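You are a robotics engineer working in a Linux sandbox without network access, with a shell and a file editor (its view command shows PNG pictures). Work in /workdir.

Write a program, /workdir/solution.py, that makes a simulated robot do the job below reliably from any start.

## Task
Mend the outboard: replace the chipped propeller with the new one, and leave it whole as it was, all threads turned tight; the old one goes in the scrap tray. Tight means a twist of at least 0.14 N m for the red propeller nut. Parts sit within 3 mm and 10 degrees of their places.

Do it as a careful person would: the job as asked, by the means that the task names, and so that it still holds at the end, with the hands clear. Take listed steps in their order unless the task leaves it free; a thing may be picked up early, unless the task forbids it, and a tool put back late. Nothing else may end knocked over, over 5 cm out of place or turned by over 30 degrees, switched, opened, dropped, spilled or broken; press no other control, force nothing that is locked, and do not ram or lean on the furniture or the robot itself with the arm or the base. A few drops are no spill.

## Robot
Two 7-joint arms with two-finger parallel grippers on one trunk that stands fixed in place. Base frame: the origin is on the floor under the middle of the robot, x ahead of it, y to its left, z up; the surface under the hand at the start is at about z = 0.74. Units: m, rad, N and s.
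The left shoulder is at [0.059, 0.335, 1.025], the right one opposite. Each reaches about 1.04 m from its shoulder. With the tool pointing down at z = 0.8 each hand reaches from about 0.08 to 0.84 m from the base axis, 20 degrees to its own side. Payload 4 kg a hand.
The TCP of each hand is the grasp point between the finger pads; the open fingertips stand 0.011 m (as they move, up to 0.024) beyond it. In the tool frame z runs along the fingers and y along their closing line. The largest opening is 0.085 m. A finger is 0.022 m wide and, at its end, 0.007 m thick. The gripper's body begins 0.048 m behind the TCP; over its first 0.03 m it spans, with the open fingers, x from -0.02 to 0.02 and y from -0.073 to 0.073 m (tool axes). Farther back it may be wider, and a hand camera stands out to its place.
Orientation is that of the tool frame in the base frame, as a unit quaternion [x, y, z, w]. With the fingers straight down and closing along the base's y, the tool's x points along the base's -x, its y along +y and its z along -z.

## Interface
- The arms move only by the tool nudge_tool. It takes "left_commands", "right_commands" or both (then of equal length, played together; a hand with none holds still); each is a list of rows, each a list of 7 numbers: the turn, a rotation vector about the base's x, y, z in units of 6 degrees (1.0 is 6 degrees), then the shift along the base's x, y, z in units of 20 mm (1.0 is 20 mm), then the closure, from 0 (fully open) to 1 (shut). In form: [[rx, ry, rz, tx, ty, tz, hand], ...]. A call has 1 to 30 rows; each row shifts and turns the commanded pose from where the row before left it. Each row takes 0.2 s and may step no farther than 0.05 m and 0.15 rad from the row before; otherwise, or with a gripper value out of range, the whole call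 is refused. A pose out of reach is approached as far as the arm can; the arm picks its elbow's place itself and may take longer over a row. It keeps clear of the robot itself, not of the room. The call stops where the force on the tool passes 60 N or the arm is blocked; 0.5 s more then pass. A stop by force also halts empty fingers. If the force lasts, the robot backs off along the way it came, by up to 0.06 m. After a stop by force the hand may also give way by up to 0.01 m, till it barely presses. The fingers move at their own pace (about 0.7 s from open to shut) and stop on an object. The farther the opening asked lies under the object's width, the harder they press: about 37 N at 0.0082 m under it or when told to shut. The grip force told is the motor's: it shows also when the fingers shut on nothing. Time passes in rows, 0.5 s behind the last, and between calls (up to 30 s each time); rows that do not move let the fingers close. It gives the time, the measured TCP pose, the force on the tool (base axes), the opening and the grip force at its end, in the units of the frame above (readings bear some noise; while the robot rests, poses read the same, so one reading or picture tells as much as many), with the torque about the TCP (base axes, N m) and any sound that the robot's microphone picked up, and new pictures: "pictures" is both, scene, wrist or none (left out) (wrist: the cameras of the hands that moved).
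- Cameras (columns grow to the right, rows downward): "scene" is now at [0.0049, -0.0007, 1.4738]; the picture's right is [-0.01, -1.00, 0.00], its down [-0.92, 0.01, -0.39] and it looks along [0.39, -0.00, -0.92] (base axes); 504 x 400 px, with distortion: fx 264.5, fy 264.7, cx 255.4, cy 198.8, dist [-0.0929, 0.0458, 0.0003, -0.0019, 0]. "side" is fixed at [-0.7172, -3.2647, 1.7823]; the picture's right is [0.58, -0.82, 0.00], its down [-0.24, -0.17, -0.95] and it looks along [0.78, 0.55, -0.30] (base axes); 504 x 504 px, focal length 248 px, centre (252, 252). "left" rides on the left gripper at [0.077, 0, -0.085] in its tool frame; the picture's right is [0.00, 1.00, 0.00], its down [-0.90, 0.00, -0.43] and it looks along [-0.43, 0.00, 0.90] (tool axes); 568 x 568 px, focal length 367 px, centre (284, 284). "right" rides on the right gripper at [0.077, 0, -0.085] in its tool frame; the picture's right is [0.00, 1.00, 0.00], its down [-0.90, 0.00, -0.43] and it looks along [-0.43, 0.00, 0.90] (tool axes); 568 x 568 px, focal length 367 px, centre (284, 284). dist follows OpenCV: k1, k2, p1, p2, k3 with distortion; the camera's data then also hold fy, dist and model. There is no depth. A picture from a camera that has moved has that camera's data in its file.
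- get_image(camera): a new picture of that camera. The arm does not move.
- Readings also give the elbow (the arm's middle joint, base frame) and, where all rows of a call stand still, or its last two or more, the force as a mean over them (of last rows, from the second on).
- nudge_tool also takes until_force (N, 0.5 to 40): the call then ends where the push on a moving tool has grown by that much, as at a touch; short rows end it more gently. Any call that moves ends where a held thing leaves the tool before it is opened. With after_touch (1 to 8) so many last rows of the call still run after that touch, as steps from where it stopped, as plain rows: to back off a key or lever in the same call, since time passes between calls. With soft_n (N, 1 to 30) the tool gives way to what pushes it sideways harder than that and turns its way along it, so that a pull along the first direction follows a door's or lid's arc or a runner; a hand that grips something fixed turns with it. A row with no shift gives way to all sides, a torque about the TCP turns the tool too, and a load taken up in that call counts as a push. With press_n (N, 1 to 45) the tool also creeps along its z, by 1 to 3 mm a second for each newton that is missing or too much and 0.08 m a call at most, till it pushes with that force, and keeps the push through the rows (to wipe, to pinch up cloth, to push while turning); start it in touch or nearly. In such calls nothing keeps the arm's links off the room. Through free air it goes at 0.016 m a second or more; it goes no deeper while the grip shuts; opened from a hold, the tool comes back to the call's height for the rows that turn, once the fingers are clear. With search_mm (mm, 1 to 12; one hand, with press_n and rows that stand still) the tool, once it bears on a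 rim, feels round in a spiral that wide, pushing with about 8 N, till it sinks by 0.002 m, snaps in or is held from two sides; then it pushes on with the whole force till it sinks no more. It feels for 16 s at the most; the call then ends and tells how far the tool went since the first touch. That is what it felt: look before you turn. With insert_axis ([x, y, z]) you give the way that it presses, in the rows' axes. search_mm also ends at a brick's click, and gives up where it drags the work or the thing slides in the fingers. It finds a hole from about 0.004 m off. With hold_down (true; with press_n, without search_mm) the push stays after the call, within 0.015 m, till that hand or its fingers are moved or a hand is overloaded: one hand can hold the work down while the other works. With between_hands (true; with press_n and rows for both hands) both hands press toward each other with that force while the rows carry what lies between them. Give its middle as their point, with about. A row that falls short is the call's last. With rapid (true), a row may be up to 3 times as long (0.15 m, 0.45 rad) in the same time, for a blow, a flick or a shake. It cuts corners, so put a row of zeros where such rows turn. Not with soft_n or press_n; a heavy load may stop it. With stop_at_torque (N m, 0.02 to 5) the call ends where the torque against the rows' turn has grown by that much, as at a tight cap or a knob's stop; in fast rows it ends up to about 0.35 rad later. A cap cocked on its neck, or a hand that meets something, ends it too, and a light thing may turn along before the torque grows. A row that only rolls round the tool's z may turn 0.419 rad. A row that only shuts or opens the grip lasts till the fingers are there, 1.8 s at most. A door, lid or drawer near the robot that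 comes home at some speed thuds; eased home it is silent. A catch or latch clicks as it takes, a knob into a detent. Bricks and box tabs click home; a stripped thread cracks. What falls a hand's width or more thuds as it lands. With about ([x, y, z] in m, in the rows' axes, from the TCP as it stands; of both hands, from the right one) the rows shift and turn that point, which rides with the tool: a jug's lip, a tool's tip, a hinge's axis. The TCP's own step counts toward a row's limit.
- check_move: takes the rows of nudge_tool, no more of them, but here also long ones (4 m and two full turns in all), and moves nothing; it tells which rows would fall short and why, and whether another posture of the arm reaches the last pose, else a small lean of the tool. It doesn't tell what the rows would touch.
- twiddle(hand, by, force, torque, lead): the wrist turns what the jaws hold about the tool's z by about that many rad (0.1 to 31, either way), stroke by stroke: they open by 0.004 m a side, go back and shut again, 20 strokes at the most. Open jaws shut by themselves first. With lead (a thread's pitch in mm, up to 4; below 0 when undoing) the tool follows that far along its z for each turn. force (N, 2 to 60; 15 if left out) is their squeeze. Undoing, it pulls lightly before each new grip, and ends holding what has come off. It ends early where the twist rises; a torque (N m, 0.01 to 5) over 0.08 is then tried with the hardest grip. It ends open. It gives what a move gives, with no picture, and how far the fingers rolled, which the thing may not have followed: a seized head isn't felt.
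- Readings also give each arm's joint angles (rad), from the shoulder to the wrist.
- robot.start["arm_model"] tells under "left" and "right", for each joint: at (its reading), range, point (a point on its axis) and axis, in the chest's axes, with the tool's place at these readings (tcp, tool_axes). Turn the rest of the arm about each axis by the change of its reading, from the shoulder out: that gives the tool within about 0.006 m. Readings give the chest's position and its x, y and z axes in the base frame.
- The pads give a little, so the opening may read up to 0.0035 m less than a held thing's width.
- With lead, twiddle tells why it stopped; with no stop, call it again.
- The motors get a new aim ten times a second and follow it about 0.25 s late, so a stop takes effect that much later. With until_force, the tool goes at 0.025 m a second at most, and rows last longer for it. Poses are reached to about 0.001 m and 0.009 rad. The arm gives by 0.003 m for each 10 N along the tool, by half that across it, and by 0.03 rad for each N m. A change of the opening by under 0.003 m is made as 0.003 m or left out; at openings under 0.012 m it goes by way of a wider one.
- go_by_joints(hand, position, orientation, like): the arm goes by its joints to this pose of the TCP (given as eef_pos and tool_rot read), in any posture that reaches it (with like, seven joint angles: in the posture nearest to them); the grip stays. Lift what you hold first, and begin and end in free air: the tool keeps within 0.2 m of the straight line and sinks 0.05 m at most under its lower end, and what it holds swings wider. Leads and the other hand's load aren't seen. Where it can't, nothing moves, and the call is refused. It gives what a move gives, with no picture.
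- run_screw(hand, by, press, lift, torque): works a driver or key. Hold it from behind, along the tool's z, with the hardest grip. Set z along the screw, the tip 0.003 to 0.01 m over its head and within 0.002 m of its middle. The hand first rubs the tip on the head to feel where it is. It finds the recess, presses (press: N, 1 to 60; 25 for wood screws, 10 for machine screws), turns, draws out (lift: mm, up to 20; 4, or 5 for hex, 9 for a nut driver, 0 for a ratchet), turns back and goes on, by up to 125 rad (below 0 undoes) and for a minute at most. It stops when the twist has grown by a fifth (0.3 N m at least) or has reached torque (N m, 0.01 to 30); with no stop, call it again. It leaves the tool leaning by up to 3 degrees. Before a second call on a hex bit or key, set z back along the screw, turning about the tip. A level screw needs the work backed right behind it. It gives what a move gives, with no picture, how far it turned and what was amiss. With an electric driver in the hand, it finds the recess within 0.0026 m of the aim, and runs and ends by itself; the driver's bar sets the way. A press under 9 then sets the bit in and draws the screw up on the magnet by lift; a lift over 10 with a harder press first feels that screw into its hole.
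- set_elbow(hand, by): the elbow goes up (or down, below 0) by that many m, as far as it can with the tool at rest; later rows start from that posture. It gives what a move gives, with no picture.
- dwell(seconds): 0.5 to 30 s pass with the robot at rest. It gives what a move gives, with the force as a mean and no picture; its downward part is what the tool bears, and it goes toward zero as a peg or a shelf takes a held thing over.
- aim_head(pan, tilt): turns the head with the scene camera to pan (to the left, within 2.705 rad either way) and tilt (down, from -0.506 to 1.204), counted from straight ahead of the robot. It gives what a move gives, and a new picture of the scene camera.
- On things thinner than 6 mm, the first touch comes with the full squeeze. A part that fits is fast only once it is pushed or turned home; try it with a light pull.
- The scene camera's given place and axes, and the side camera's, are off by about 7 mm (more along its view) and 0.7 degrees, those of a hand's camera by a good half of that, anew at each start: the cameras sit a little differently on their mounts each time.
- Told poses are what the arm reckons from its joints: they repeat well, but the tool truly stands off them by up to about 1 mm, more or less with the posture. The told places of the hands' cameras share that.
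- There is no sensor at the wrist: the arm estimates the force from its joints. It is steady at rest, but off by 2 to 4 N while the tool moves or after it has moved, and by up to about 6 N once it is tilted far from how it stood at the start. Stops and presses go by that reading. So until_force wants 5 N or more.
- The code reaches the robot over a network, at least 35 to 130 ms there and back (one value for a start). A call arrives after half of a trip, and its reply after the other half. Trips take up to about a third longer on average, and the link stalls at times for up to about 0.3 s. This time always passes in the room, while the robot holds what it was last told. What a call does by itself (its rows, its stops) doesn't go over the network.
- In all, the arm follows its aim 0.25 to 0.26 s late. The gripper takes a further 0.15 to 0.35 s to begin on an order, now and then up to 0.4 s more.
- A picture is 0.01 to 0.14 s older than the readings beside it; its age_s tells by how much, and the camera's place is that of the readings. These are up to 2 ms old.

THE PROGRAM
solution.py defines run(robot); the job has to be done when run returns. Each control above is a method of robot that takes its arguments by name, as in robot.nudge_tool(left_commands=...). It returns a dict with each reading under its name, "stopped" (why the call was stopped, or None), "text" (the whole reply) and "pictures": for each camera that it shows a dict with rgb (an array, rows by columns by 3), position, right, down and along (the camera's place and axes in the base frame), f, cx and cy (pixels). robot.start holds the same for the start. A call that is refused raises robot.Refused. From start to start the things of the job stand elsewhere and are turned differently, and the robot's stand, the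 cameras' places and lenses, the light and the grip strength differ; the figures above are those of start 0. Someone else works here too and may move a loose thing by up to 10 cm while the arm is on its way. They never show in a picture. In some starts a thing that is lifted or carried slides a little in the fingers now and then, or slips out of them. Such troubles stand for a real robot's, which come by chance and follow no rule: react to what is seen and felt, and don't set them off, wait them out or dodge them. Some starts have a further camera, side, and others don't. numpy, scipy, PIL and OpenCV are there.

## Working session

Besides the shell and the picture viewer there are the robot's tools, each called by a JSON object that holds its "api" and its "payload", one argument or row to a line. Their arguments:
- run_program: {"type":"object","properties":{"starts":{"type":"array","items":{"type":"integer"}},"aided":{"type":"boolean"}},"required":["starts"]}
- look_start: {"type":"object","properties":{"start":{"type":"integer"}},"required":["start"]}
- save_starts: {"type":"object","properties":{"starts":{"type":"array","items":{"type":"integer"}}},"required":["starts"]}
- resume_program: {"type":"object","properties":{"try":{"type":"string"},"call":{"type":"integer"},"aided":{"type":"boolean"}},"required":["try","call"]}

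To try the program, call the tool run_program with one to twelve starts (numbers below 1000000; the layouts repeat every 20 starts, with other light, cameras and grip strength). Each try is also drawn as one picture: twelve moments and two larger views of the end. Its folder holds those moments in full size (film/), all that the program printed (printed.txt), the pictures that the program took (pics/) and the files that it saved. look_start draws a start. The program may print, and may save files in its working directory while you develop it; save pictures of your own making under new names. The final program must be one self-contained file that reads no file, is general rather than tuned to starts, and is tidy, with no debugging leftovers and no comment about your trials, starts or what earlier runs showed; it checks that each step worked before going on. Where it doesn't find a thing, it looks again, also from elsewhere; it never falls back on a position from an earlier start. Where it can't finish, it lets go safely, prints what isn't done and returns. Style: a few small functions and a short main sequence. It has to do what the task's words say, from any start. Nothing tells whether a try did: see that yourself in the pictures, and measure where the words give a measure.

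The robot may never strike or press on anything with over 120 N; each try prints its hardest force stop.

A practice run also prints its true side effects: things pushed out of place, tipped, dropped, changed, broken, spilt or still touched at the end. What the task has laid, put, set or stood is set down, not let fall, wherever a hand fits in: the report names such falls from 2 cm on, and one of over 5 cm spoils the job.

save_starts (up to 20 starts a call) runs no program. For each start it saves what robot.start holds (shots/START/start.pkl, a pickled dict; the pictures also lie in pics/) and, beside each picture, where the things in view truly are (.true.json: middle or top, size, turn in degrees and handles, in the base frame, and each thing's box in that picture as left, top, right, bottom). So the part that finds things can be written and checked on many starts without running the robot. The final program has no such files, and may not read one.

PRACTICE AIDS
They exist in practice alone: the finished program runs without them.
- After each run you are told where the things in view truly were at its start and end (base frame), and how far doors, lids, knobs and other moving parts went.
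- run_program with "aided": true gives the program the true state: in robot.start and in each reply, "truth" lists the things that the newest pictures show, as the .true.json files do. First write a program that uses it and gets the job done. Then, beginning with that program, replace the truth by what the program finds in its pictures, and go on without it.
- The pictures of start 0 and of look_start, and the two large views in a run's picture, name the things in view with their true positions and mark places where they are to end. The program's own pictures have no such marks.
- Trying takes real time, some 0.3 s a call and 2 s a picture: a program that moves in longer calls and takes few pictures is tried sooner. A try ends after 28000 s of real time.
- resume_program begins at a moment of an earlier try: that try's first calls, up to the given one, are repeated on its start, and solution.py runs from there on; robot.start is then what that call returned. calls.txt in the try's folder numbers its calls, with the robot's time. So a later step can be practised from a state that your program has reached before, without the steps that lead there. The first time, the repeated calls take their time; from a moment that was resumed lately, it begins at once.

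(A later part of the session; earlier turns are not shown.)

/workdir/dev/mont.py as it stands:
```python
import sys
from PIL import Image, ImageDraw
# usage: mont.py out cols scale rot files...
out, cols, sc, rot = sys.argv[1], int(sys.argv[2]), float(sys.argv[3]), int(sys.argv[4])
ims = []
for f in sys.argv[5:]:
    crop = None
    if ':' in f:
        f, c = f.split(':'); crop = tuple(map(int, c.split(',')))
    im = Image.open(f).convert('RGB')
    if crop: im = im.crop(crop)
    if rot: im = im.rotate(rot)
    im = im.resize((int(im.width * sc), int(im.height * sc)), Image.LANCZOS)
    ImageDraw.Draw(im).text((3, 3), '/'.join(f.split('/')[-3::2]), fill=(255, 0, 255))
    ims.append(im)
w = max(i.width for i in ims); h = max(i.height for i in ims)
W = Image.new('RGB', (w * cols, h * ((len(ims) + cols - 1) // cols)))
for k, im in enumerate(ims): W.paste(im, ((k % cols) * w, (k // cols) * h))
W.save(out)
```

View /workdir/m0.png

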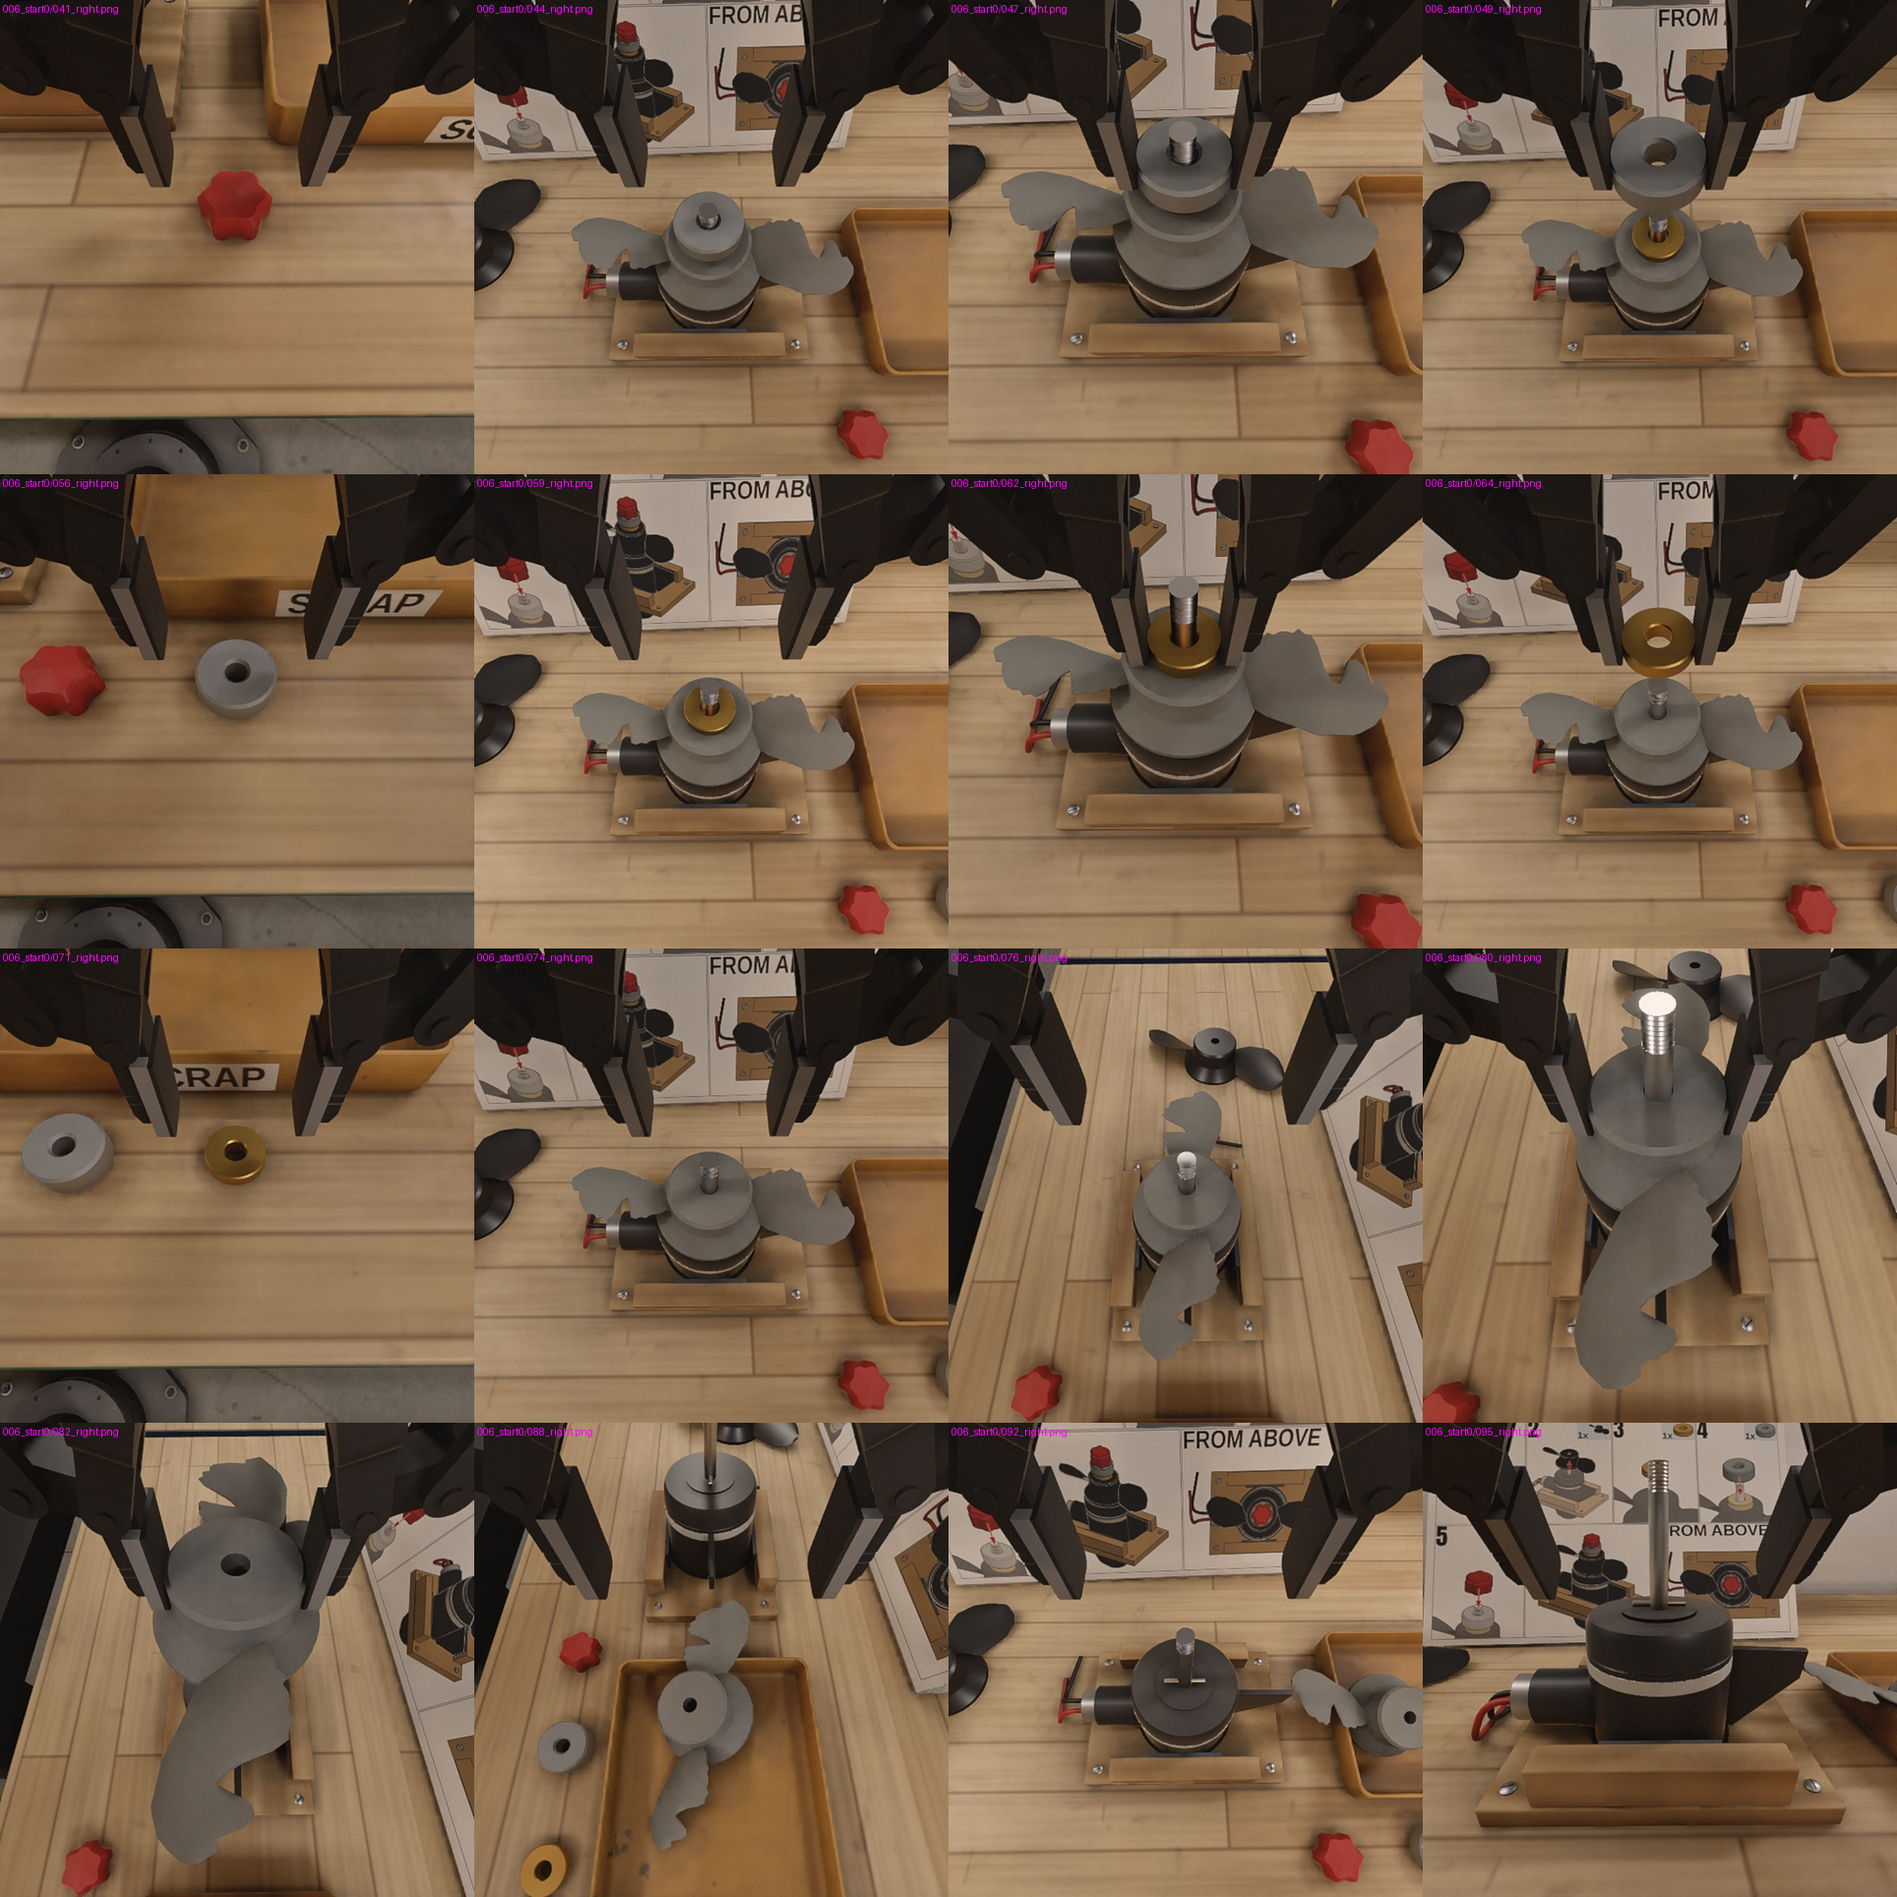

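```bash
cd /workdir; for f in runs/003_start0/pics/00[0-6]_scene.json; do cut -c1-150 $f; echo; done
cat > dev/e6.py <<'EOF'
def run(robot):
    for pan, tilt in [(0.3, -0.3), (0.9, -0.3), (1.5, -0.3)]:
        r = robot.aim_head(pan=pan, tilt=tilt)
EOF
cat dev/base.py dev/e6.py > solution.py
```

```text
{"position": [0.0049, -0.0007, 1.4738], "right": [-0.0108, -0.9999, 0.0], "down": [-0.9227, 0.01, -0.3853], "along": [0.3853, -0.0042, -0.9228], "f": 

{"position": [0.0452, 0.0001, 1.5596], "right": [0.0013, -1.0, 0.0], "down": [-0.201, -0.0003, -0.9796], "along": [0.9796, 0.0013, -0.201], "f": 264.5

{"position": [0.0069, 0.0793, 1.5596], "right": [0.7832, -0.6217, 0.0], "down": [-0.1249, -0.1573, -0.9796], "along": [0.6091, 0.7673, -0.2009], "f": 

{"position": [-0.0058, 0.0633, 1.6159], "right": [0.7833, -0.6217, 0.0], "down": [0.2414, 0.3041, -0.9215], "along": [0.5729, 0.7218, 0.3883], "f": 26

{"position": [-0.059, 0.1001, 1.57], "right": [0.9996, 0.03, 0.0], "down": [0.003, -0.0986, -0.9951], "along": [-0.0298, 0.9947, -0.0986], "f": 264.5,

{"position": [0.0062, -0.0785, 1.57], "right": [-0.7837, -0.6211, 0.0], "down": [-0.0614, 0.0775, -0.9951], "along": [0.6181, -0.7799, -0.0988], "f": 

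{"position": [0.0183, 0.0001, 1.6237], "right": [0.0015, -1.0, 0.0], "down": [0.4785, 0.0007, -0.8781], "along": [0.8781, 0.0013, 0.4785], "f": 264.5,
```

{"api": "run_program", "payload": {
  "starts": [0,1,2,3,5,8,10,13,15,19],
  "aided": true
}}

```text
start 0: the program ran to its end; ended at 5 s after 3 calls; force stops 0; side effects: none; picture: runs/007_start0/film.png
truly, at the start (base frame, m): new propeller middle [0.459, 0.179, 0.757], turned 160.0 degrees; brass thrust washer middle [0.423, -0.055, 0.866], turned -90.0 degrees; zinc anode middle [0.423, -0.055, 0.877], turned -90.0 degrees; red propeller nut middle [0.423, -0.055, 0.893], turned -90.0 degrees; chipped propeller middle [0.423, -0.055, 0.845], turned -90.0 degrees; scrap tray top [0.423, -0.317, 0.743], turned 90.0 degrees; scrap tray middle [0.423, -0.317, 0.755], turned -90.0 degrees; electric outboard leaflet middle [0.681, -0.001, 0.873], turned -87.0 degrees
truly, at the end (base frame, m): new propeller middle [0.459, 0.179, 0.757], turned 160.0 degrees; brass thrust washer middle [0.423, -0.055, 0.866], turned -90.0 degrees; zinc anode middle [0.423, -0.055, 0.877], turned -90.0 degrees; red propeller nut middle [0.423, -0.055, 0.893], turned -90.0 degrees; chipped propeller middle [0.423, -0.055, 0.845], turned -90.0 degrees; scrap tray top [0.423, -0.317, 0.743], turned 90.0 degrees; scrap tray middle [0.423, -0.317, 0.755], turned -90.0 degrees; electric outboard leaflet middle [0.681, -0.001, 0.873], turned -87.0 degrees

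start 1: the program ran to its end; ended at 5 s after 3 calls; force stops 0; side effects: none; picture: runs/007_start1/film.png
truly, at the start (base frame, m): new propeller middle [0.37, 0.321, 0.757], turned -53.0 degrees; zinc anode middle [0.423, 0.095, 0.877], turned -90.0 degrees; red propeller nut middle [0.423, 0.095, 0.893], turned -90.0 degrees; chipped propeller middle [0.423, 0.095, 0.845], turned -90.0 degrees; scrap tray top [0.423, -0.167, 0.743], turned 90.0 degrees; scrap tray middle [0.423, -0.167, 0.755], turned -90.0 degrees; electric outboard leaflet middle [0.701, 0.107, 0.873], turned -86.0 degrees
truly, at the end (base frame, m): new propeller middle [0.37, 0.321, 0.757], turned -53.0 degrees; zinc anode middle [0.423, 0.095, 0.877], turned -90.0 degrees; red propeller nut middle [0.423, 0.095, 0.893], turned -90.0 degrees; chipped propeller middle [0.423, 0.095, 0.845], turned -90.0 degrees; scrap tray top [0.423, -0.167, 0.743], turned 90.0 degrees; scrap tray middle [0.423, -0.167, 0.755], turned -90.0 degrees; electric outboard leaflet middle [0.701, 0.107, 0.873], turned -86.0 degrees

start 2: the program ran to its end; ended at 5 s after 3 calls; force stops 0; side effects: none; picture: runs/007_start2/film.png
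truly, at the start (base frame, m): new propeller middle [0.438, 0.255, 0.757], turned 147.0 degrees; zinc anode middle [0.473, 0.045, 0.877], turned -90.0 degrees; red propeller nut middle [0.473, 0.045, 0.893], turned -90.0 degrees; chipped propeller middle [0.473, 0.045, 0.845], turned -90.0 degrees; scrap tray top [0.473, -0.217, 0.743], turned 90.0 degrees; scrap tray middle [0.473, -0.217, 0.755], turned -90.0 degrees
truly, at the end (base frame, m): new propeller middle [0.438, 0.255, 0.757], turned 147.0 degrees; zinc anode middle [0.473, 0.045, 0.877], turned -90.0 degrees; red propeller nut middle [0.473, 0.045, 0.893], turned -90.0 degrees; chipped propeller middle [0.473, 0.045, 0.845], turned -90.0 degrees; scrap tray top [0.473, -0.217, 0.743], turned 90.0 degrees; scrap tray middle [0.473, -0.217, 0.755], turned -90.0 degrees

start 3: the program ran to its end; ended at 5 s after 3 calls; force stops 0; side effects: none; picture: runs/007_start3/film.png
truly, at the start (base frame, m): new propeller middle [0.564, 0.236, 0.757], turned -41.0 degrees; brass thrust washer middle [0.623, -0.005, 0.866], turned -90.0 degrees; zinc anode middle [0.623, -0.005, 0.877], turned -90.0 degrees; red propeller nut middle [0.623, -0.005, 0.893], turned -90.0 degrees; chipped propeller middle [0.623, -0.005, 0.845], turned -90.0 degrees; scrap tray top [0.623, -0.267, 0.743], turned 90.0 degrees
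truly, at the end (base frame, m): new propeller middle [0.564, 0.236, 0.757], turned -41.0 degrees; brass thrust washer middle [0.623, -0.005, 0.866], turned -90.0 degrees; zinc anode middle [0.623, -0.005, 0.877], turned -90.0 degrees; red propeller nut middle [0.623, -0.005, 0.893], turned -90.0 degrees; chipped propeller middle [0.623, -0.005, 0.845], turned -90.0 degrees; scrap tray top [0.623, -0.267, 0.743], turned 90.0 degrees

start 5: the program ran to its end; ended at 5 s after 3 calls; force stops 0; side effects: none; picture: runs/007_start5/film.png
truly, at the start (base frame, m): new propeller middle [0.459, 0.261, 0.757], turned -121.0 degrees; zinc anode middle [0.423, -0.005, 0.877], turned -90.0 degrees; red propeller nut middle [0.423, -0.005, 0.893], turned -90.0 degrees; chipped propeller middle [0.423, -0.005, 0.845], turned -90.0 degrees; scrap tray top [0.423, -0.267, 0.743], turned 90.0 degrees; scrap tray middle [0.423, -0.267, 0.755], turned -90.0 degrees; electric outboard leaflet middle [0.707, -0.093, 0.873], turned -87.0 degrees
truly, at the end (base frame, m): new propeller middle [0.459, 0.261, 0.757], turned -121.0 degrees; zinc anode middle [0.423, -0.005, 0.877], turned -90.0 degrees; red propeller nut middle [0.423, -0.005, 0.893], turned -90.0 degrees; chipped propeller middle [0.423, -0.005, 0.845], turned -90.0 degrees; scrap tray top [0.423, -0.267, 0.743], turned 90.0 degrees; scrap tray middle [0.423, -0.267, 0.755], turned -90.0 degrees; electric outboard leaflet middle [0.707, -0.093, 0.873], turned -87.0 degrees

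start 8: the program ran to its end; ended at 5 s after 3 calls; force stops 0; side effects: none; picture: runs/007_start8/film.png
truly, at the start (base frame, m): new propeller middle [0.471, 0.16, 0.757], turned -113.0 degrees; brass thrust washer middle [0.523, -0.055, 0.866], turned -90.0 degrees; zinc anode middle [0.523, -0.055, 0.877], turned -90.0 degrees; red propeller nut middle [0.523, -0.055, 0.893], turned -90.0 degrees; chipped propeller middle [0.523, -0.055, 0.845], turned -90.0 degrees; scrap tray top [0.523, -0.317, 0.743], turned 90.0 degrees; scrap tray middle [0.523, -0.317, 0.755], turned -90.0 degrees
truly, at the end (base frame, m): new propeller middle [0.471, 0.16, 0.757], turned -113.0 degrees; brass thrust washer middle [0.523, -0.055, 0.866], turned -90.0 degrees; zinc anode middle [0.523, -0.055, 0.877], turned -90.0 degrees; red propeller nut middle [0.523, -0.055, 0.893], turned -90.0 degrees; chipped propeller middle [0.523, -0.055, 0.845], turned -90.0 degrees; scrap tray top [0.523, -0.317, 0.743], turned 90.0 degrees; scrap tray middle [0.523, -0.317, 0.755], turned -90.0 degrees

start 10: the program ran to its end; ended at 5 s after 3 calls; force stops 0; side effects: none; picture: runs/007_start10/film.png
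truly, at the start (base frame, m): new propeller middle [0.562, 0.213, 0.757], turned 18.0 degrees; brass thrust washer middle [0.473, -0.105, 0.866], turned -90.0 degrees; zinc anode middle [0.473, -0.105, 0.877], turned -90.0 degrees; red propeller nut middle [0.473, -0.105, 0.893], turned -90.0 degrees; chipped propeller middle [0.473, -0.105, 0.845], turned -90.0 degrees; scrap tray top [0.473, -0.367, 0.743], turned 90.0 degrees; scrap tray middle [0.473, -0.367, 0.755], turned -90.0 degrees; electric outboard leaflet middle [0.726, -0.161, 0.873], turned -90.0 degrees
truly, at the end (base frame, m): new propeller middle [0.562, 0.213, 0.757], turned 18.0 degrees; brass thrust washer middle [0.473, -0.105, 0.866], turned -90.0 degrees; zinc anode middle [0.473, -0.105, 0.877], turned -90.0 degrees; red propeller nut middle [0.473, -0.105, 0.893], turned -90.0 degrees; chipped propeller middle [0.473, -0.105, 0.845], turned -90.0 degrees; scrap tray top [0.473, -0.367, 0.743], turned 90.0 degrees; scrap tray middle [0.473, -0.367, 0.755], turned -90.0 degrees; electric outboard leaflet middle [0.726, -0.161, 0.873], turned -90.0 degrees

start 13: the program ran to its end; ended at 5 s after 3 calls; force stops 0; side effects: none; picture: runs/007_start13/film.png
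truly, at the start (base frame, m): new propeller middle [0.567, 0.21, 0.757], turned 163.0 degrees; zinc anode middle [0.423, -0.105, 0.877], turned -90.0 degrees; red propeller nut middle [0.423, -0.105, 0.893], turned -90.0 degrees; chipped propeller middle [0.423, -0.105, 0.845], turned -90.0 degrees; scrap tray top [0.423, -0.367, 0.743], turned 90.0 degrees; electric outboard leaflet middle [0.698, -0.161, 0.873], turned -86.0 degrees; scrap tray middle [0.423, -0.367, 0.755], turned -90.0 degrees
truly, at the end (base frame, m): new propeller middle [0.567, 0.21, 0.757], turned 163.0 degrees; zinc anode middle [0.423, -0.105, 0.877], turned -90.0 degrees; red propeller nut middle [0.423, -0.105, 0.893], turned -90.0 degrees; chipped propeller middle [0.423, -0.105, 0.845], turned -90.0 degrees; scrap tray top [0.423, -0.367, 0.743], turned 90.0 degrees; electric outboard leaflet middle [0.698, -0.161, 0.873], turned -86.0 degrees; scrap tray middle [0.423, -0.367, 0.755], turned -90.0 degrees

start 15: the program ran to its end; ended at 5 s after 3 calls; force stops 0; side effects: none; picture: runs/007_start15/film.png
truly, at the start (base frame, m): new propeller middle [0.389, 0.128, 0.757], turned -175.0 degrees; zinc anode middle [0.423, -0.055, 0.877], turned -90.0 degrees; red propeller nut middle [0.423, -0.055, 0.893], turned -90.0 degrees; chipped propeller middle [0.423, -0.055, 0.845], turned -90.0 degrees; scrap tray top [0.423, -0.317, 0.743], turned 90.0 degrees; electric outboard leaflet middle [0.69, -0.14, 0.873], turned -87.0 degrees; scrap tray middle [0.423, -0.317, 0.755], turned -90.0 degrees
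truly, at the end (base frame, m): new propeller middle [0.389, 0.128, 0.757], turned -175.0 degrees; zinc anode middle [0.423, -0.055, 0.877], turned -90.0 degrees; red propeller nut middle [0.423, -0.055, 0.893], turned -90.0 degrees; chipped propeller middle [0.423, -0.055, 0.845], turned -90.0 degrees; scrap tray top [0.423, -0.317, 0.743], turned 90.0 degrees; electric outboard leaflet middle [0.69, -0.14, 0.873], turned -87.0 degrees; scrap tray middle [0.423, -0.317, 0.755], turned -90.0 degrees

start 19: the program ran to its end; ended at 5 s after 3 calls; force stops 0; side effects: none; picture: runs/007_start19/film.png
truly, at the start (base frame, m): new propeller middle [0.457, 0.106, 0.757], turned 162.0 degrees; brass thrust washer middle [0.473, -0.105, 0.866], turned -90.0 degrees; zinc anode middle [0.473, -0.105, 0.877], turned -90.0 degrees; red propeller nut middle [0.473, -0.105, 0.893], turned -90.0 degrees; chipped propeller middle [0.473, -0.105, 0.845], turned -90.0 degrees; scrap tray top [0.473, -0.367, 0.743], turned 90.0 degrees; scrap tray middle [0.473, -0.367, 0.755], turned -90.0 degrees; electric outboard leaflet middle [0.726, -0.198, 0.873], turned -83.0 degrees
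truly, at the end (base frame, m): new propeller middle [0.457, 0.106, 0.757], turned 162.0 degrees; brass thrust washer middle [0.473, -0.105, 0.866], turned -90.0 degrees; zinc anode middle [0.473, -0.105, 0.877], turned -90.0 degrees; red propeller nut middle [0.473, -0.105, 0.893], turned -90.0 degrees; chipped propeller middle [0.473, -0.105, 0.845], turned -90.0 degrees; scrap tray top [0.473, -0.367, 0.743], turned 90.0 degrees; scrap tray middle [0.473, -0.367, 0.755], turned -90.0 degrees; electric outboard leaflet middle [0.726, -0.198, 0.873], turned -83.0 degrees
```

```bash
cd /workdir; cat > dev/geo.py <<'EOF'
import numpy as np, cv2, json, pickle
from PIL import Image
from scipy.spatial.transform import Rotation as Rot
from scipy.ndimage import map_coordinates, gaussian_filter1d
def load(path):
    c = json.load(open(path[:-4] + '.json'))
    c = {k: (np.array(v, float) if isinstance(v, list) else v) for k, v in c.items()}
    c['rgb'] = np.array(Image.open(path).convert('RGB'))
    return c
def start(i): return pickle.load(open(f'/workdir/shots/{i % 20}/start.pkl', 'rb'))
def things(i):
    import glob
    T = {}
    for f in glob.glob(f'/workdir/shots/{i % 20}/pics/*.true.json'):
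        for t in json.load(open(f))['things']:
            if 'centre' in t: T[t['name']] = t
    return T
def project(c, P):
    d = np.asarray(P) - c['position']
    z = np.maximum(d @ c['along'], 1e-3)
    x, y = d @ c['right'] / z, d @ c['down'] / z
    if 'dist' in c:
        k1, k2, p1, p2, k3 = c['dist']; r = x * x + y * y; g = 1 + k1 * r + k2 * r * r + k3 * r ** 3
        x, y = x * g + 2 * p1 * x * y + p2 * (r + 2 * x * x), y * g + p1 * (r + 2 * y * y) + 2 * p2 * x * y
    return np.stack([c['f'] * x + c['cx'], c.get('fy', c['f']) * y + c['cy']], -1)
def sample(img, uv):
    uv = np.asarray(uv, np.float32)
    return cv2.remap(img, uv[..., 0], uv[..., 1], cv2.INTER_LINEAR)
EOF
cat > dev/cord.py <<'EOF'
from geo import *
def cord_scores(pic, bearings):
    b, e = np.meshgrid(bearings, np.radians(np.arange(0, 42, 1.0)))
    uv = project(pic, pic['position'] + np.stack([np.cos(b), np.sin(b), np.tan(e)], -1))
    rgb = sample(pic['rgb'].astype(np.float32), uv)
    warm = rgb[..., 0] - rgb[..., 2]
    ridge = gaussian_filter1d(warm, 3, axis=1) - np.maximum(np.roll(warm, 22, 1), np.roll(warm, -22, 1))
    return np.clip(np.percentile(ridge, 35, axis=0), 0, None)
def find_cord(pics):
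    bearings = np.radians(np.arange(-30, 150, 0.1))
    x, y = np.meshgrid(np.arange(-0.1, 0.6, 0.002), np.arange(0.15, 0.8, 0.002))
    votes = [np.interp(np.arctan2(y - p['position'][1], x - p['position'][0]), bearings, cord_scores(p, bearings)) for p in pics]
    score = np.sort(votes, axis=0)[-2:].prod(axis=0) ** 0.5 + np.mean(votes, axis=0)
    best = score > 0.9 * score.max()
    return np.array([x[best].mean(), y[best].mean()]), score.max(), [round(v.max()) for v in votes]
if __name__ == '__main__':
    for i in [0, 1, 2, 3, 5, 8, 10, 13, 15, 19]:
        pics = [load(f'/workdir/runs/007_start{i}/pics/00{k}_scene.png') for k in (1, 2, 3)]
        c, s, v = find_cord(pics)
        print(i, np.round(c - things(i)['red propeller nut']['centre'][:2], 3), s, v)
EOF
cd dev; python3 cord.py
```

```text
0 [-0.259  0.36 ] 63.402591739998385 [16, 35, 37]
1 [-0.242  0.41 ] 34.28047728009551 [0, 19, 24]
2 [-0.256  0.382] 55.94321121145452 [0, 33, 35]
3 [-0.232  0.401] 60.40581487950497 [32, 28, 31]
5 [-0.264  0.377] 51.09267187741934 [0, 30, 31]
8 [-0.272  0.378] 53.0311593719376 [30, 35, 0]
10 [-0.207  0.449] 75.43129713086729 [36, 36, 42]
13 [-0.252  0.392] 72.34449355351107 [36, 34, 38]
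15 [-0.25   0.401] 63.33591200195647 [28, 32, 37]
19 [-0.225  0.407] 70.12444001810891 [40, 41, 26]
```

```bash
cd /workdir/dev; cat > cord.py <<'EOF'
from geo import *
def cord_bearing(pic):
    pan = np.arctan2(pic['along'][1], pic['along'][0])
    bearings = pan + np.radians(np.arange(-46, 46, 0.1))
    b, e = np.meshgrid(bearings, np.radians(np.arange(0, 36, 1.0)))
    uv = project(pic, pic['position'] + np.stack([np.cos(b), np.sin(b), np.tan(e)], -1))
    rgb = sample(pic['rgb'].astype(np.float32), uv)
    warm = np.median(rgb[..., 0] - rgb[..., 2], axis=0)
    ridge = (warm - np.maximum(np.roll(warm, 25), np.roll(warm, -25)))
    ridge[:25] = ridge[-25:] = 0
    k = np.argmax(ridge)
    if ridge[k] < 12: return None
    w = warm[k - 25:k + 26]; w = np.clip((w - min(w[0], w[-1])) / (w.max() - min(w[0], w[-1])) - 0.3, 0, 0.4) / 0.4
    return np.average(bearings[k - 25:k + 26], weights=w), np.radians(w.sum() * 0.1)
if __name__ == '__main__':
    for i in [0, 1, 2, 3, 5, 8, 10, 13, 15, 19]:
        pics = [load(f'/workdir/runs/007_start{i}/pics/00{k}_scene.png') for k in (1, 2, 3)]
        o = np.array(things(i)['red propeller nut']['centre'][:2])
        A = []; y = []; W = []
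        for p in pics:
            r = cord_bearing(p)
            if r is None: continue
            b, w = r
            n = np.array([-np.sin(b), np.cos(b)]); A.append(n); y.append(n @ p['position'][:2])
            d = o + [-0.257, 0.375] - p['position'][:2]
            W.append((round(np.degrees(b - np.arctan2(d[1], d[0])), 2), round(1000 * w * np.linalg.norm(d), 1)))
        x = np.linalg.lstsq(np.array(A), np.array(y), rcond=None)[0]
        print(i, np.round(x - o, 3), np.array(W).tolist())
EOF
python3 cord.py
```

```text
0 [-0.257  0.363] [[-1.26, 7.1], [-1.47, 6.9]]
1 [-0.242  0.414] [[0.09, 8.6], [0.66, 7.7]]
2 [-0.255  0.383] [[0.4, 8.0], [0.5, 7.2]]
3 [-0.246  0.388] [[0.19, 8.9], [0.4, 8.9]]
5 [-0.264  0.377] [[1.2, 7.2], [1.11, 6.7]]
8 [-0.274  0.376] [[2.17, 6.8], [2.02, 7.1]]
10 [-0.205  0.451] [[0.75, 6.6], [2.99, 7.2]]
13 [-0.253  0.393] [[0.96, 6.4], [1.61, 6.7], [2.05, 6.6]]
15 [-0.257  0.392] [[1.76, 6.4], [2.06, 6.8]]
19 [-0.232  0.401] [[-0.68, 6.6], [0.32, 6.8]]
```

```bash
cd /workdir/dev; cat > duck.py <<'EOF'
from geo import *
from scipy.optimize import least_squares
import time
DOWN = Rot.from_quat([0, 1, 0, 0])
def upright(yaw): return Rot.from_euler('z', yaw) * DOWN
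CORD_END = 1.41

def skeleton(st, q):
    """Joint points, joint axes, TCP and tool turn of the left arm for joint angles q (n by 7)."""
    m = st['arm_model']['left']
    turn, shift = Rot.identity(len(q)), np.tile(st['chest position'], (len(q), 1))
    points, axes = [], []
    for j, (p, a) in enumerate(zip(np.array(m['point']), np.array(m['axis']))):
        points.append(turn.apply(p) + shift)
        axes.append(turn.apply(a))
        turn = turn * Rot.from_rotvec(np.outer(q[:, j] - m['at'][j], a))
        shift = points[-1] - turn.apply(p)
    return points, axes, turn.apply(m['tcp']) + shift, turn * Rot.from_matrix(np.transpose(m['tool_axes']))

def gap(st, q, cord):
    p, a, tcp, _ = skeleton(st, q)
    balls = [p[3] + s * 0.04 * a[3] for s in (-1, 0, 1)]
    balls += [p[3] + t * (p[5] - p[3]) + s * 0.03 * (1 - t) * a[3] for t in np.linspace(0.1, 1, 10) for s in (-1, 1)]
    b = np.array(balls)
    return np.hypot(np.linalg.norm(b[..., :2] - cord, axis=-1), np.clip(CORD_END - b[..., 2], 0, None)).min(0) - 0.052, tcp, p

def posture(st, tcp, elbow, near):
    def miss(q):
        p, _, t, r = skeleton(st, q[None])
        return np.r_[t[0] - tcp, 0.3 * (r * upright(0.5).inv()).as_rotvec()[0], 0.05 * (p[3][0] - elbow)]
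    return least_squares(miss, near, bounds=(-3, 3)).x

def plan(st, cord, shaft):
    q0 = np.array(st['left_joint angles'])
    goal = posture(st, np.array([0.42, shaft[1] + 0.36, 0.98]), np.array([0.25, 0.65, 1.2]), np.array([-0.9, 1.0, -1.3, 1.6, 1.0, 1.5, 2.0]))
    rng = np.random.default_rng(0)
    best, spread = np.array([q0 + (goal - q0) * t for t in (0.33, 0.67)]), 0.6
    for _ in range(14):
        mids = best + spread * rng.normal(size=(300, 2, 7)) * [1, .6, 1, .6, .5, .5, 0]
        mids[0] = best
        knots = np.concatenate([np.tile(q0, (300, 1, 1)), mids, np.tile(goal, (300, 1, 1))], 1)
        t = np.linspace(0, 1, 13)[1:, None]
        path = (knots[:, :-1, None] * (1 - t) + knots[:, 1:, None] * t).reshape(300, -1, 7)
        g, tcp, p = gap(st, path.reshape(-1, 7), cord)
        out = np.clip(0.97 - tcp[:, 2], 0, None) + np.clip(np.maximum(tcp[:, 0] - shaft[0] - 0.12, 0.28 - tcp[:, 0]), 0, None) + np.clip(st['left_eef_pos'][1] - 0.03 - tcp[:, 1], 0, None)
        cost = (np.exp(-g / 0.012) + 30 * out).reshape(300, -1).sum(1) + 0.3 * np.linalg.norm(np.diff(knots, axis=1), axis=2).sum(1)
        best, spread = mids[np.argmin(cost)], spread * 0.8
    return [q0, *best, goal]

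if __name__ == '__main__':
    st = start(0)
    print('contact', gap(st, np.array([[-0.168, 0.487, -1.18, 1.489, 0.557, 1.4, 2.096]]), np.array([0.166, 0.32]))[0])
    for i in range(20):
        st = start(i); o = np.array(things(i)['red propeller nut']['centre']); cord = o[:2] + [-0.257, 0.375]
        t0 = time.time(); K = np.array(plan(st, cord, o))
        t = np.linspace(0, 1, 40)[:, None]
        path = np.concatenate([a * (1 - t) + b * t for a, b in zip(K, K[1:])])
        g, tcp, p = gap(st, path, cord)
        tilt = np.degrees(np.arccos(-skeleton(st, path)[3].apply([0, 0, 1])[:, 2]))
        print(i, 'start gap %.3f min %.3f' % (g[0], g.min()), 'tcp', tcp.min(0).round(2), tcp.max(0).round(2), 'tilt %.0f' % tilt.max(), 'elbow', p[3][-1].round(2), 'len', np.linalg.norm(np.diff(K, axis=0), axis=1).round(1), '%.1fs' % (time.time() - t0))
    print(K.round(2))
EOF
python3 duck.py
```

```text
contact [0.00825384]
0 start gap 0.011 min 0.011 tcp [0.41 0.14 0.97] [0.44 0.31 1.09] tilt 23 elbow [0.31 0.59 1.24] len [1.  0.4 0.3] 1.7s
1 start gap 0.038 min 0.038 tcp [0.34 0.27 0.97] [0.42 0.45 1.18] tilt 50 elbow [0.23 0.68 1.19] len [1.6 1.4 1.5] 1.7s
2 start gap 0.045 min 0.045 tcp [0.28 0.21 0.97] [0.42 0.4  1.18] tilt 48 elbow [0.25 0.66 1.2 ] len [1.1 1.3 1.2] 1.7s
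3 start gap 0.062 min 0.060 tcp [0.28 0.18 0.97] [0.42 0.36 1.16] tilt 51 elbow [0.28 0.63 1.22] len [1.2 1.1 1. ] 1.6s
4 start gap 0.072 min 0.072 tcp [0.36 0.27 0.97] [0.42 0.45 1.17] tilt 46 elbow [0.23 0.68 1.19] len [1.8 1.5 1.1] 1.6s
5 start gap -0.004 min -0.009 tcp [0.28 0.1  0.97] [0.42 0.41 1.16] tilt 112 elbow [0.28 0.63 1.22] len [2.5 1.9 0.6] 1.6s
6 start gap -0.030 min -0.040 tcp [0.28 0.19 0.96] [0.46 0.58 1.09] tilt 106 elbow [0.28 0.63 1.22] len [2.4 2.  0.8] 1.7s
7 start gap -0.002 min -0.002 tcp [0.28 0.12 0.97] [0.44 0.36 1.17] tilt 73 elbow [0.28 0.63 1.22] len [3.1 3.5 1.7] 1.6s
8 start gap 0.041 min 0.041 tcp [0.28 0.08 0.97] [0.42 0.31 1.18] tilt 43 elbow [0.31 0.59 1.24] len [0.9 1.8 1. ] 1.6s
9 start gap 0.012 min 0.012 tcp [0.28 0.17 0.98] [0.42 0.4  1.31] tilt 57 elbow [0.25 0.66 1.2 ] len [1.  1.3 1.5] 1.6s
10 start gap -0.030 min -0.030 tcp [0.28 0.1  0.98] [0.47 0.42 1.23] tilt 91 elbow [0.33 0.56 1.25] len [2.6 4.2 1.7] 1.6s
11 start gap 0.018 min 0.018 tcp [0.29 0.15 0.98] [0.42 0.4  1.27] tilt 46 elbow [0.25 0.66 1.2 ] len [0.9 1.2 1.5] 1.6s
12 start gap -0.001 min -0.006 tcp [0.28 0.1  0.97] [0.42 0.36 1.18] tilt 100 elbow [0.28 0.63 1.22] len [2.6 1.5 1. ] 1.6s
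13 start gap -0.005 min -0.005 tcp [0.35 0.06 0.97] [0.45 0.42 1.16] tilt 137 elbow [0.33 0.56 1.25] len [1.8 2.5 1.3] 1.7s
14 start gap 0.015 min 0.015 tcp [0.28 0.17 0.98] [0.42 0.4  1.22] tilt 48 elbow [0.25 0.66 1.2 ] len [1.  1.6 1.2] 1.7s
15 start gap 0.094 min 0.094 tcp [0.42 0.07 0.97] [0.54 0.31 1.12] tilt 21 elbow [0.31 0.59 1.24] len [1.  0.8 0.9] 1.7s
16 start gap 0.034 min 0.034 tcp [0.28 0.21 0.97] [0.42 0.4  1.16] tilt 53 elbow [0.25 0.66 1.2 ] len [1.2 1.7 1.1] 1.6s
17 start gap -0.013 min -0.013 tcp [0.28 0.15 0.97] [0.42 0.36 1.35] tilt 52 elbow [0.28 0.63 1.22] len [2.  2.9 1. ] 1.6s
18 start gap 0.039 min 0.039 tcp [0.28 0.17 0.97] [0.42 0.4  1.18] tilt 38 elbow [0.25 0.66 1.2 ] len [0.9 1.6 1.1] 1.6s
19 start gap -0.023 min -0.023 tcp [0.28 0.03 0.97] [0.46 0.26 1.19] tilt 99 elbow [0.33 0.56 1.25] len [2.3 0.9 1. ] 1.6s
[[ 0.68  0.47  0.13  0.79 -0.06  1.88  2.56]
 [ 0.03  1.74 -1.49  1.27  0.04  2.39  2.16]
 [-0.26  1.31 -1.71  1.49  0.46  2.13  1.76]
 [-0.65  1.01 -1.85  1.82  0.96  1.67  1.37]]
```

```bash
cd /workdir; cat > dev/e6.py <<'EOF'
def run(robot):
    for pan, tilt in [(-0.8, 1.0), (0.0, 0.5), (0.8, 1.0), (1.55, 0.0), (1.0, 0.0), (0.45, 0.0)]:
        r = robot.aim_head(pan=pan, tilt=tilt)
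EOF
cat dev/base.py dev/e6.py > solution.py
```

```text
(no output)
```

{"api": "run_program", "payload": {
  "starts": [0,1,3,6,10,16,17,19],
  "aided": true
}}

```text
start 0: the program ran to its end; ended at 10 s after 6 calls; force stops 0; side effects: none; picture: runs/008_start0/film.png
truly, at the start (base frame, m): new propeller middle [0.459, 0.179, 0.757], turned 160.0 degrees; brass thrust washer middle [0.423, -0.055, 0.866], turned -90.0 degrees; zinc anode middle [0.423, -0.055, 0.877], turned -90.0 degrees; red propeller nut middle [0.423, -0.055, 0.893], turned -90.0 degrees; chipped propeller middle [0.423, -0.055, 0.845], turned -90.0 degrees; scrap tray top [0.423, -0.317, 0.743], turned 90.0 degrees; scrap tray middle [0.423, -0.317, 0.755], turned -90.0 degrees; electric outboard leaflet middle [0.681, -0.001, 0.873], turned -87.0 degrees
truly, at the end (base frame, m): new propeller middle [0.459, 0.179, 0.757], turned 160.0 degrees; brass thrust washer middle [0.423, -0.055, 0.866], turned -90.0 degrees; zinc anode middle [0.423, -0.055, 0.877], turned -90.0 degrees; red propeller nut middle [0.423, -0.055, 0.893], turned -90.0 degrees; chipped propeller middle [0.423, -0.055, 0.845], turned -90.0 degrees; scrap tray top [0.423, -0.317, 0.743], turned 90.0 degrees; scrap tray middle [0.423, -0.317, 0.755], turned -90.0 degrees; electric outboard leaflet middle [0.681, -0.001, 0.873], turned -87.0 degrees

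start 1: the program ran to its end; ended at 10 s after 6 calls; force stops 0; side effects: none; picture: runs/008_start1/film.png
truly, at the start (base frame, m): new propeller middle [0.37, 0.321, 0.757], turned -53.0 degrees; zinc anode middle [0.423, 0.095, 0.877], turned -90.0 degrees; red propeller nut middle [0.423, 0.095, 0.893], turned -90.0 degrees; chipped propeller middle [0.423, 0.095, 0.845], turned -90.0 degrees; scrap tray top [0.423, -0.167, 0.743], turned 90.0 degrees; scrap tray middle [0.423, -0.167, 0.755], turned -90.0 degrees; electric outboard leaflet middle [0.701, 0.107, 0.873], turned -86.0 degrees
truly, at the end (base frame, m): new propeller middle [0.37, 0.321, 0.757], turned -53.0 degrees; zinc anode middle [0.423, 0.095, 0.877], turned -90.0 degrees; red propeller nut middle [0.423, 0.095, 0.893], turned -90.0 degrees; chipped propeller middle [0.423, 0.095, 0.845], turned -90.0 degrees; scrap tray top [0.423, -0.167, 0.743], turned 90.0 degrees; scrap tray middle [0.423, -0.167, 0.755], turned -90.0 degrees; electric outboard leaflet middle [0.701, 0.107, 0.873], turned -86.0 degrees

start 3: the program ran to its end; ended at 9 s after 6 calls; force stops 0; side effects: none; picture: runs/008_start3/film.png
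truly, at the start (base frame, m): new propeller middle [0.564, 0.236, 0.757], turned -41.0 degrees; brass thrust washer middle [0.623, -0.005, 0.866], turned -90.0 degrees; zinc anode middle [0.623, -0.005, 0.877], turned -90.0 degrees; red propeller nut middle [0.623, -0.005, 0.893], turned -90.0 degrees; chipped propeller middle [0.623, -0.005, 0.845], turned -90.0 degrees; scrap tray top [0.623, -0.267, 0.743], turned 90.0 degrees
truly, at the end (base frame, m): new propeller middle [0.564, 0.236, 0.757], turned -41.0 degrees; brass thrust washer middle [0.623, -0.005, 0.866], turned -90.0 degrees; zinc anode middle [0.623, -0.005, 0.877], turned -90.0 degrees; red propeller nut middle [0.623, -0.005, 0.893], turned -90.0 degrees; chipped propeller middle [0.623, -0.005, 0.845], turned -90.0 degrees; scrap tray top [0.623, -0.267, 0.743], turned 90.0 degrees

start 6: the program ran to its end; ended at 9 s after 6 calls; force stops 0; side effects: none; picture: runs/008_start6/film.png
truly, at the start (base frame, m): new propeller middle [0.549, 0.299, 0.757], turned -121.0 degrees; brass thrust washer middle [0.423, -0.005, 0.866], turned -90.0 degrees; zinc anode middle [0.423, -0.005, 0.877], turned -90.0 degrees; red propeller nut middle [0.423, -0.005, 0.893], turned -90.0 degrees; chipped propeller middle [0.423, -0.005, 0.845], turned -90.0 degrees; scrap tray top [0.423, -0.267, 0.743], turned 90.0 degrees
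truly, at the end (base frame, m): new propeller middle [0.549, 0.299, 0.757], turned -121.0 degrees; brass thrust washer middle [0.423, -0.005, 0.866], turned -90.0 degrees; zinc anode middle [0.423, -0.005, 0.877], turned -90.0 degrees; red propeller nut middle [0.423, -0.005, 0.893], turned -90.0 degrees; chipped propeller middle [0.423, -0.005, 0.845], turned -90.0 degrees; scrap tray top [0.423, -0.267, 0.743], turned 90.0 degrees

start 10: the program ran to its end; ended at 9 s after 6 calls; force stops 0; side effects: none; picture: runs/008_start10/film.png
truly, at the start (base frame, m): new propeller middle [0.562, 0.213, 0.757], turned 18.0 degrees; brass thrust washer middle [0.473, -0.105, 0.866], turned -90.0 degrees; zinc anode middle [0.473, -0.105, 0.877], turned -90.0 degrees; red propeller nut middle [0.473, -0.105, 0.893], turned -90.0 degrees; chipped propeller middle [0.473, -0.105, 0.845], turned -90.0 degrees; scrap tray top [0.473, -0.367, 0.743], turned 90.0 degrees; scrap tray middle [0.473, -0.367, 0.755], turned -90.0 degrees; electric outboard leaflet middle [0.726, -0.161, 0.873], turned -90.0 degrees
truly, at the end (base frame, m): new propeller middle [0.562, 0.213, 0.757], turned 18.0 degrees; brass thrust washer middle [0.473, -0.105, 0.866], turned -90.0 degrees; zinc anode middle [0.473, -0.105, 0.877], turned -90.0 degrees; red propeller nut middle [0.473, -0.105, 0.893], turned -90.0 degrees; chipped propeller middle [0.473, -0.105, 0.845], turned -90.0 degrees; scrap tray top [0.473, -0.367, 0.743], turned 90.0 degrees; scrap tray middle [0.473, -0.367, 0.755], turned -90.0 degrees; electric outboard leaflet middle [0.726, -0.161, 0.873], turned -90.0 degrees

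start 16: the program ran to its end; ended at 10 s after 6 calls; force stops 0; side effects: none; picture: runs/008_start16/film.png
truly, at the start (base frame, m): new propeller middle [0.433, 0.291, 0.757], turned 74.0 degrees; brass thrust washer middle [0.473, 0.045, 0.866], turned -90.0 degrees; zinc anode middle [0.473, 0.045, 0.877], turned -90.0 degrees; red propeller nut middle [0.473, 0.045, 0.893], turned -90.0 degrees; chipped propeller middle [0.473, 0.045, 0.845], turned -90.0 degrees; scrap tray top [0.473, -0.217, 0.743], turned 90.0 degrees; scrap tray middle [0.473, -0.217, 0.755], turned -90.0 degrees; electric outboard leaflet middle [0.668, -0.068, 0.873], turned -89.0 degrees
truly, at the end (base frame, m): new propeller middle [0.433, 0.291, 0.757], turned 74.0 degrees; brass thrust washer middle [0.473, 0.045, 0.866], turned -90.0 degrees; zinc anode middle [0.473, 0.045, 0.877], turned -90.0 degrees; red propeller nut middle [0.473, 0.045, 0.893], turned -90.0 degrees; chipped propeller middle [0.473, 0.045, 0.845], turned -90.0 degrees; scrap tray top [0.473, -0.217, 0.743], turned 90.0 degrees; scrap tray middle [0.473, -0.217, 0.755], turned -90.0 degrees; electric outboard leaflet middle [0.668, -0.068, 0.873], turned -89.0 degrees

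start 17: the program ran to its end; ended at 9 s after 6 calls; force stops 0; side effects: none; picture: runs/008_start17/film.png
truly, at the start (base frame, m): new propeller middle [0.466, 0.205, 0.757], turned 102.0 degrees; zinc anode middle [0.473, -0.005, 0.877], turned -90.0 degrees; red propeller nut middle [0.473, -0.005, 0.893], turned -90.0 degrees; chipped propeller middle [0.473, -0.005, 0.845], turned -90.0 degrees; scrap tray top [0.473, -0.267, 0.743], turned 90.0 degrees; scrap tray middle [0.473, -0.267, 0.755], turned -90.0 degrees
truly, at the end (base frame, m): new propeller middle [0.466, 0.205, 0.757], turned 102.0 degrees; zinc anode middle [0.473, -0.005, 0.877], turned -90.0 degrees; red propeller nut middle [0.473, -0.005, 0.893], turned -90.0 degrees; chipped propeller middle [0.473, -0.005, 0.845], turned -90.0 degrees; scrap tray top [0.473, -0.267, 0.743], turned 90.0 degrees; scrap tray middle [0.473, -0.267, 0.755], turned -90.0 degrees

start 19: the program ran to its end; ended at 9 s after 6 calls; force stops 0; side effects: none; picture: runs/008_start19/film.png
truly, at the start (base frame, m): new propeller middle [0.457, 0.106, 0.757], turned 162.0 degrees; brass thrust washer middle [0.473, -0.105, 0.866], turned -90.0 degrees; zinc anode middle [0.473, -0.105, 0.877], turned -90.0 degrees; red propeller nut middle [0.473, -0.105, 0.893], turned -90.0 degrees; chipped propeller middle [0.473, -0.105, 0.845], turned -90.0 degrees; scrap tray top [0.473, -0.367, 0.743], turned 90.0 degrees; scrap tray middle [0.473, -0.367, 0.755], turned -90.0 degrees; electric outboard leaflet middle [0.726, -0.198, 0.873], turned -83.0 degrees
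truly, at the end (base frame, m): new propeller middle [0.457, 0.106, 0.757], turned 162.0 degrees; brass thrust washer middle [0.473, -0.105, 0.866], turned -90.0 degrees; zinc anode middle [0.473, -0.105, 0.877], turned -90.0 degrees; red propeller nut middle [0.473, -0.105, 0.893], turned -90.0 degrees; chipped propeller middle [0.473, -0.105, 0.845], turned -90.0 degrees; scrap tray top [0.473, -0.367, 0.743], turned 90.0 degrees; scrap tray middle [0.473, -0.367, 0.755], turned -90.0 degrees; electric outboard leaflet middle [0.726, -0.198, 0.873], turned -83.0 degrees
```

```bash
cd /workdir; python3 dev/mont.py m0.png 4 0.8 0 runs/008_start{6,10,19}/pics/00{1,3,5,6}_scene.png
```

```text
(no output)
```

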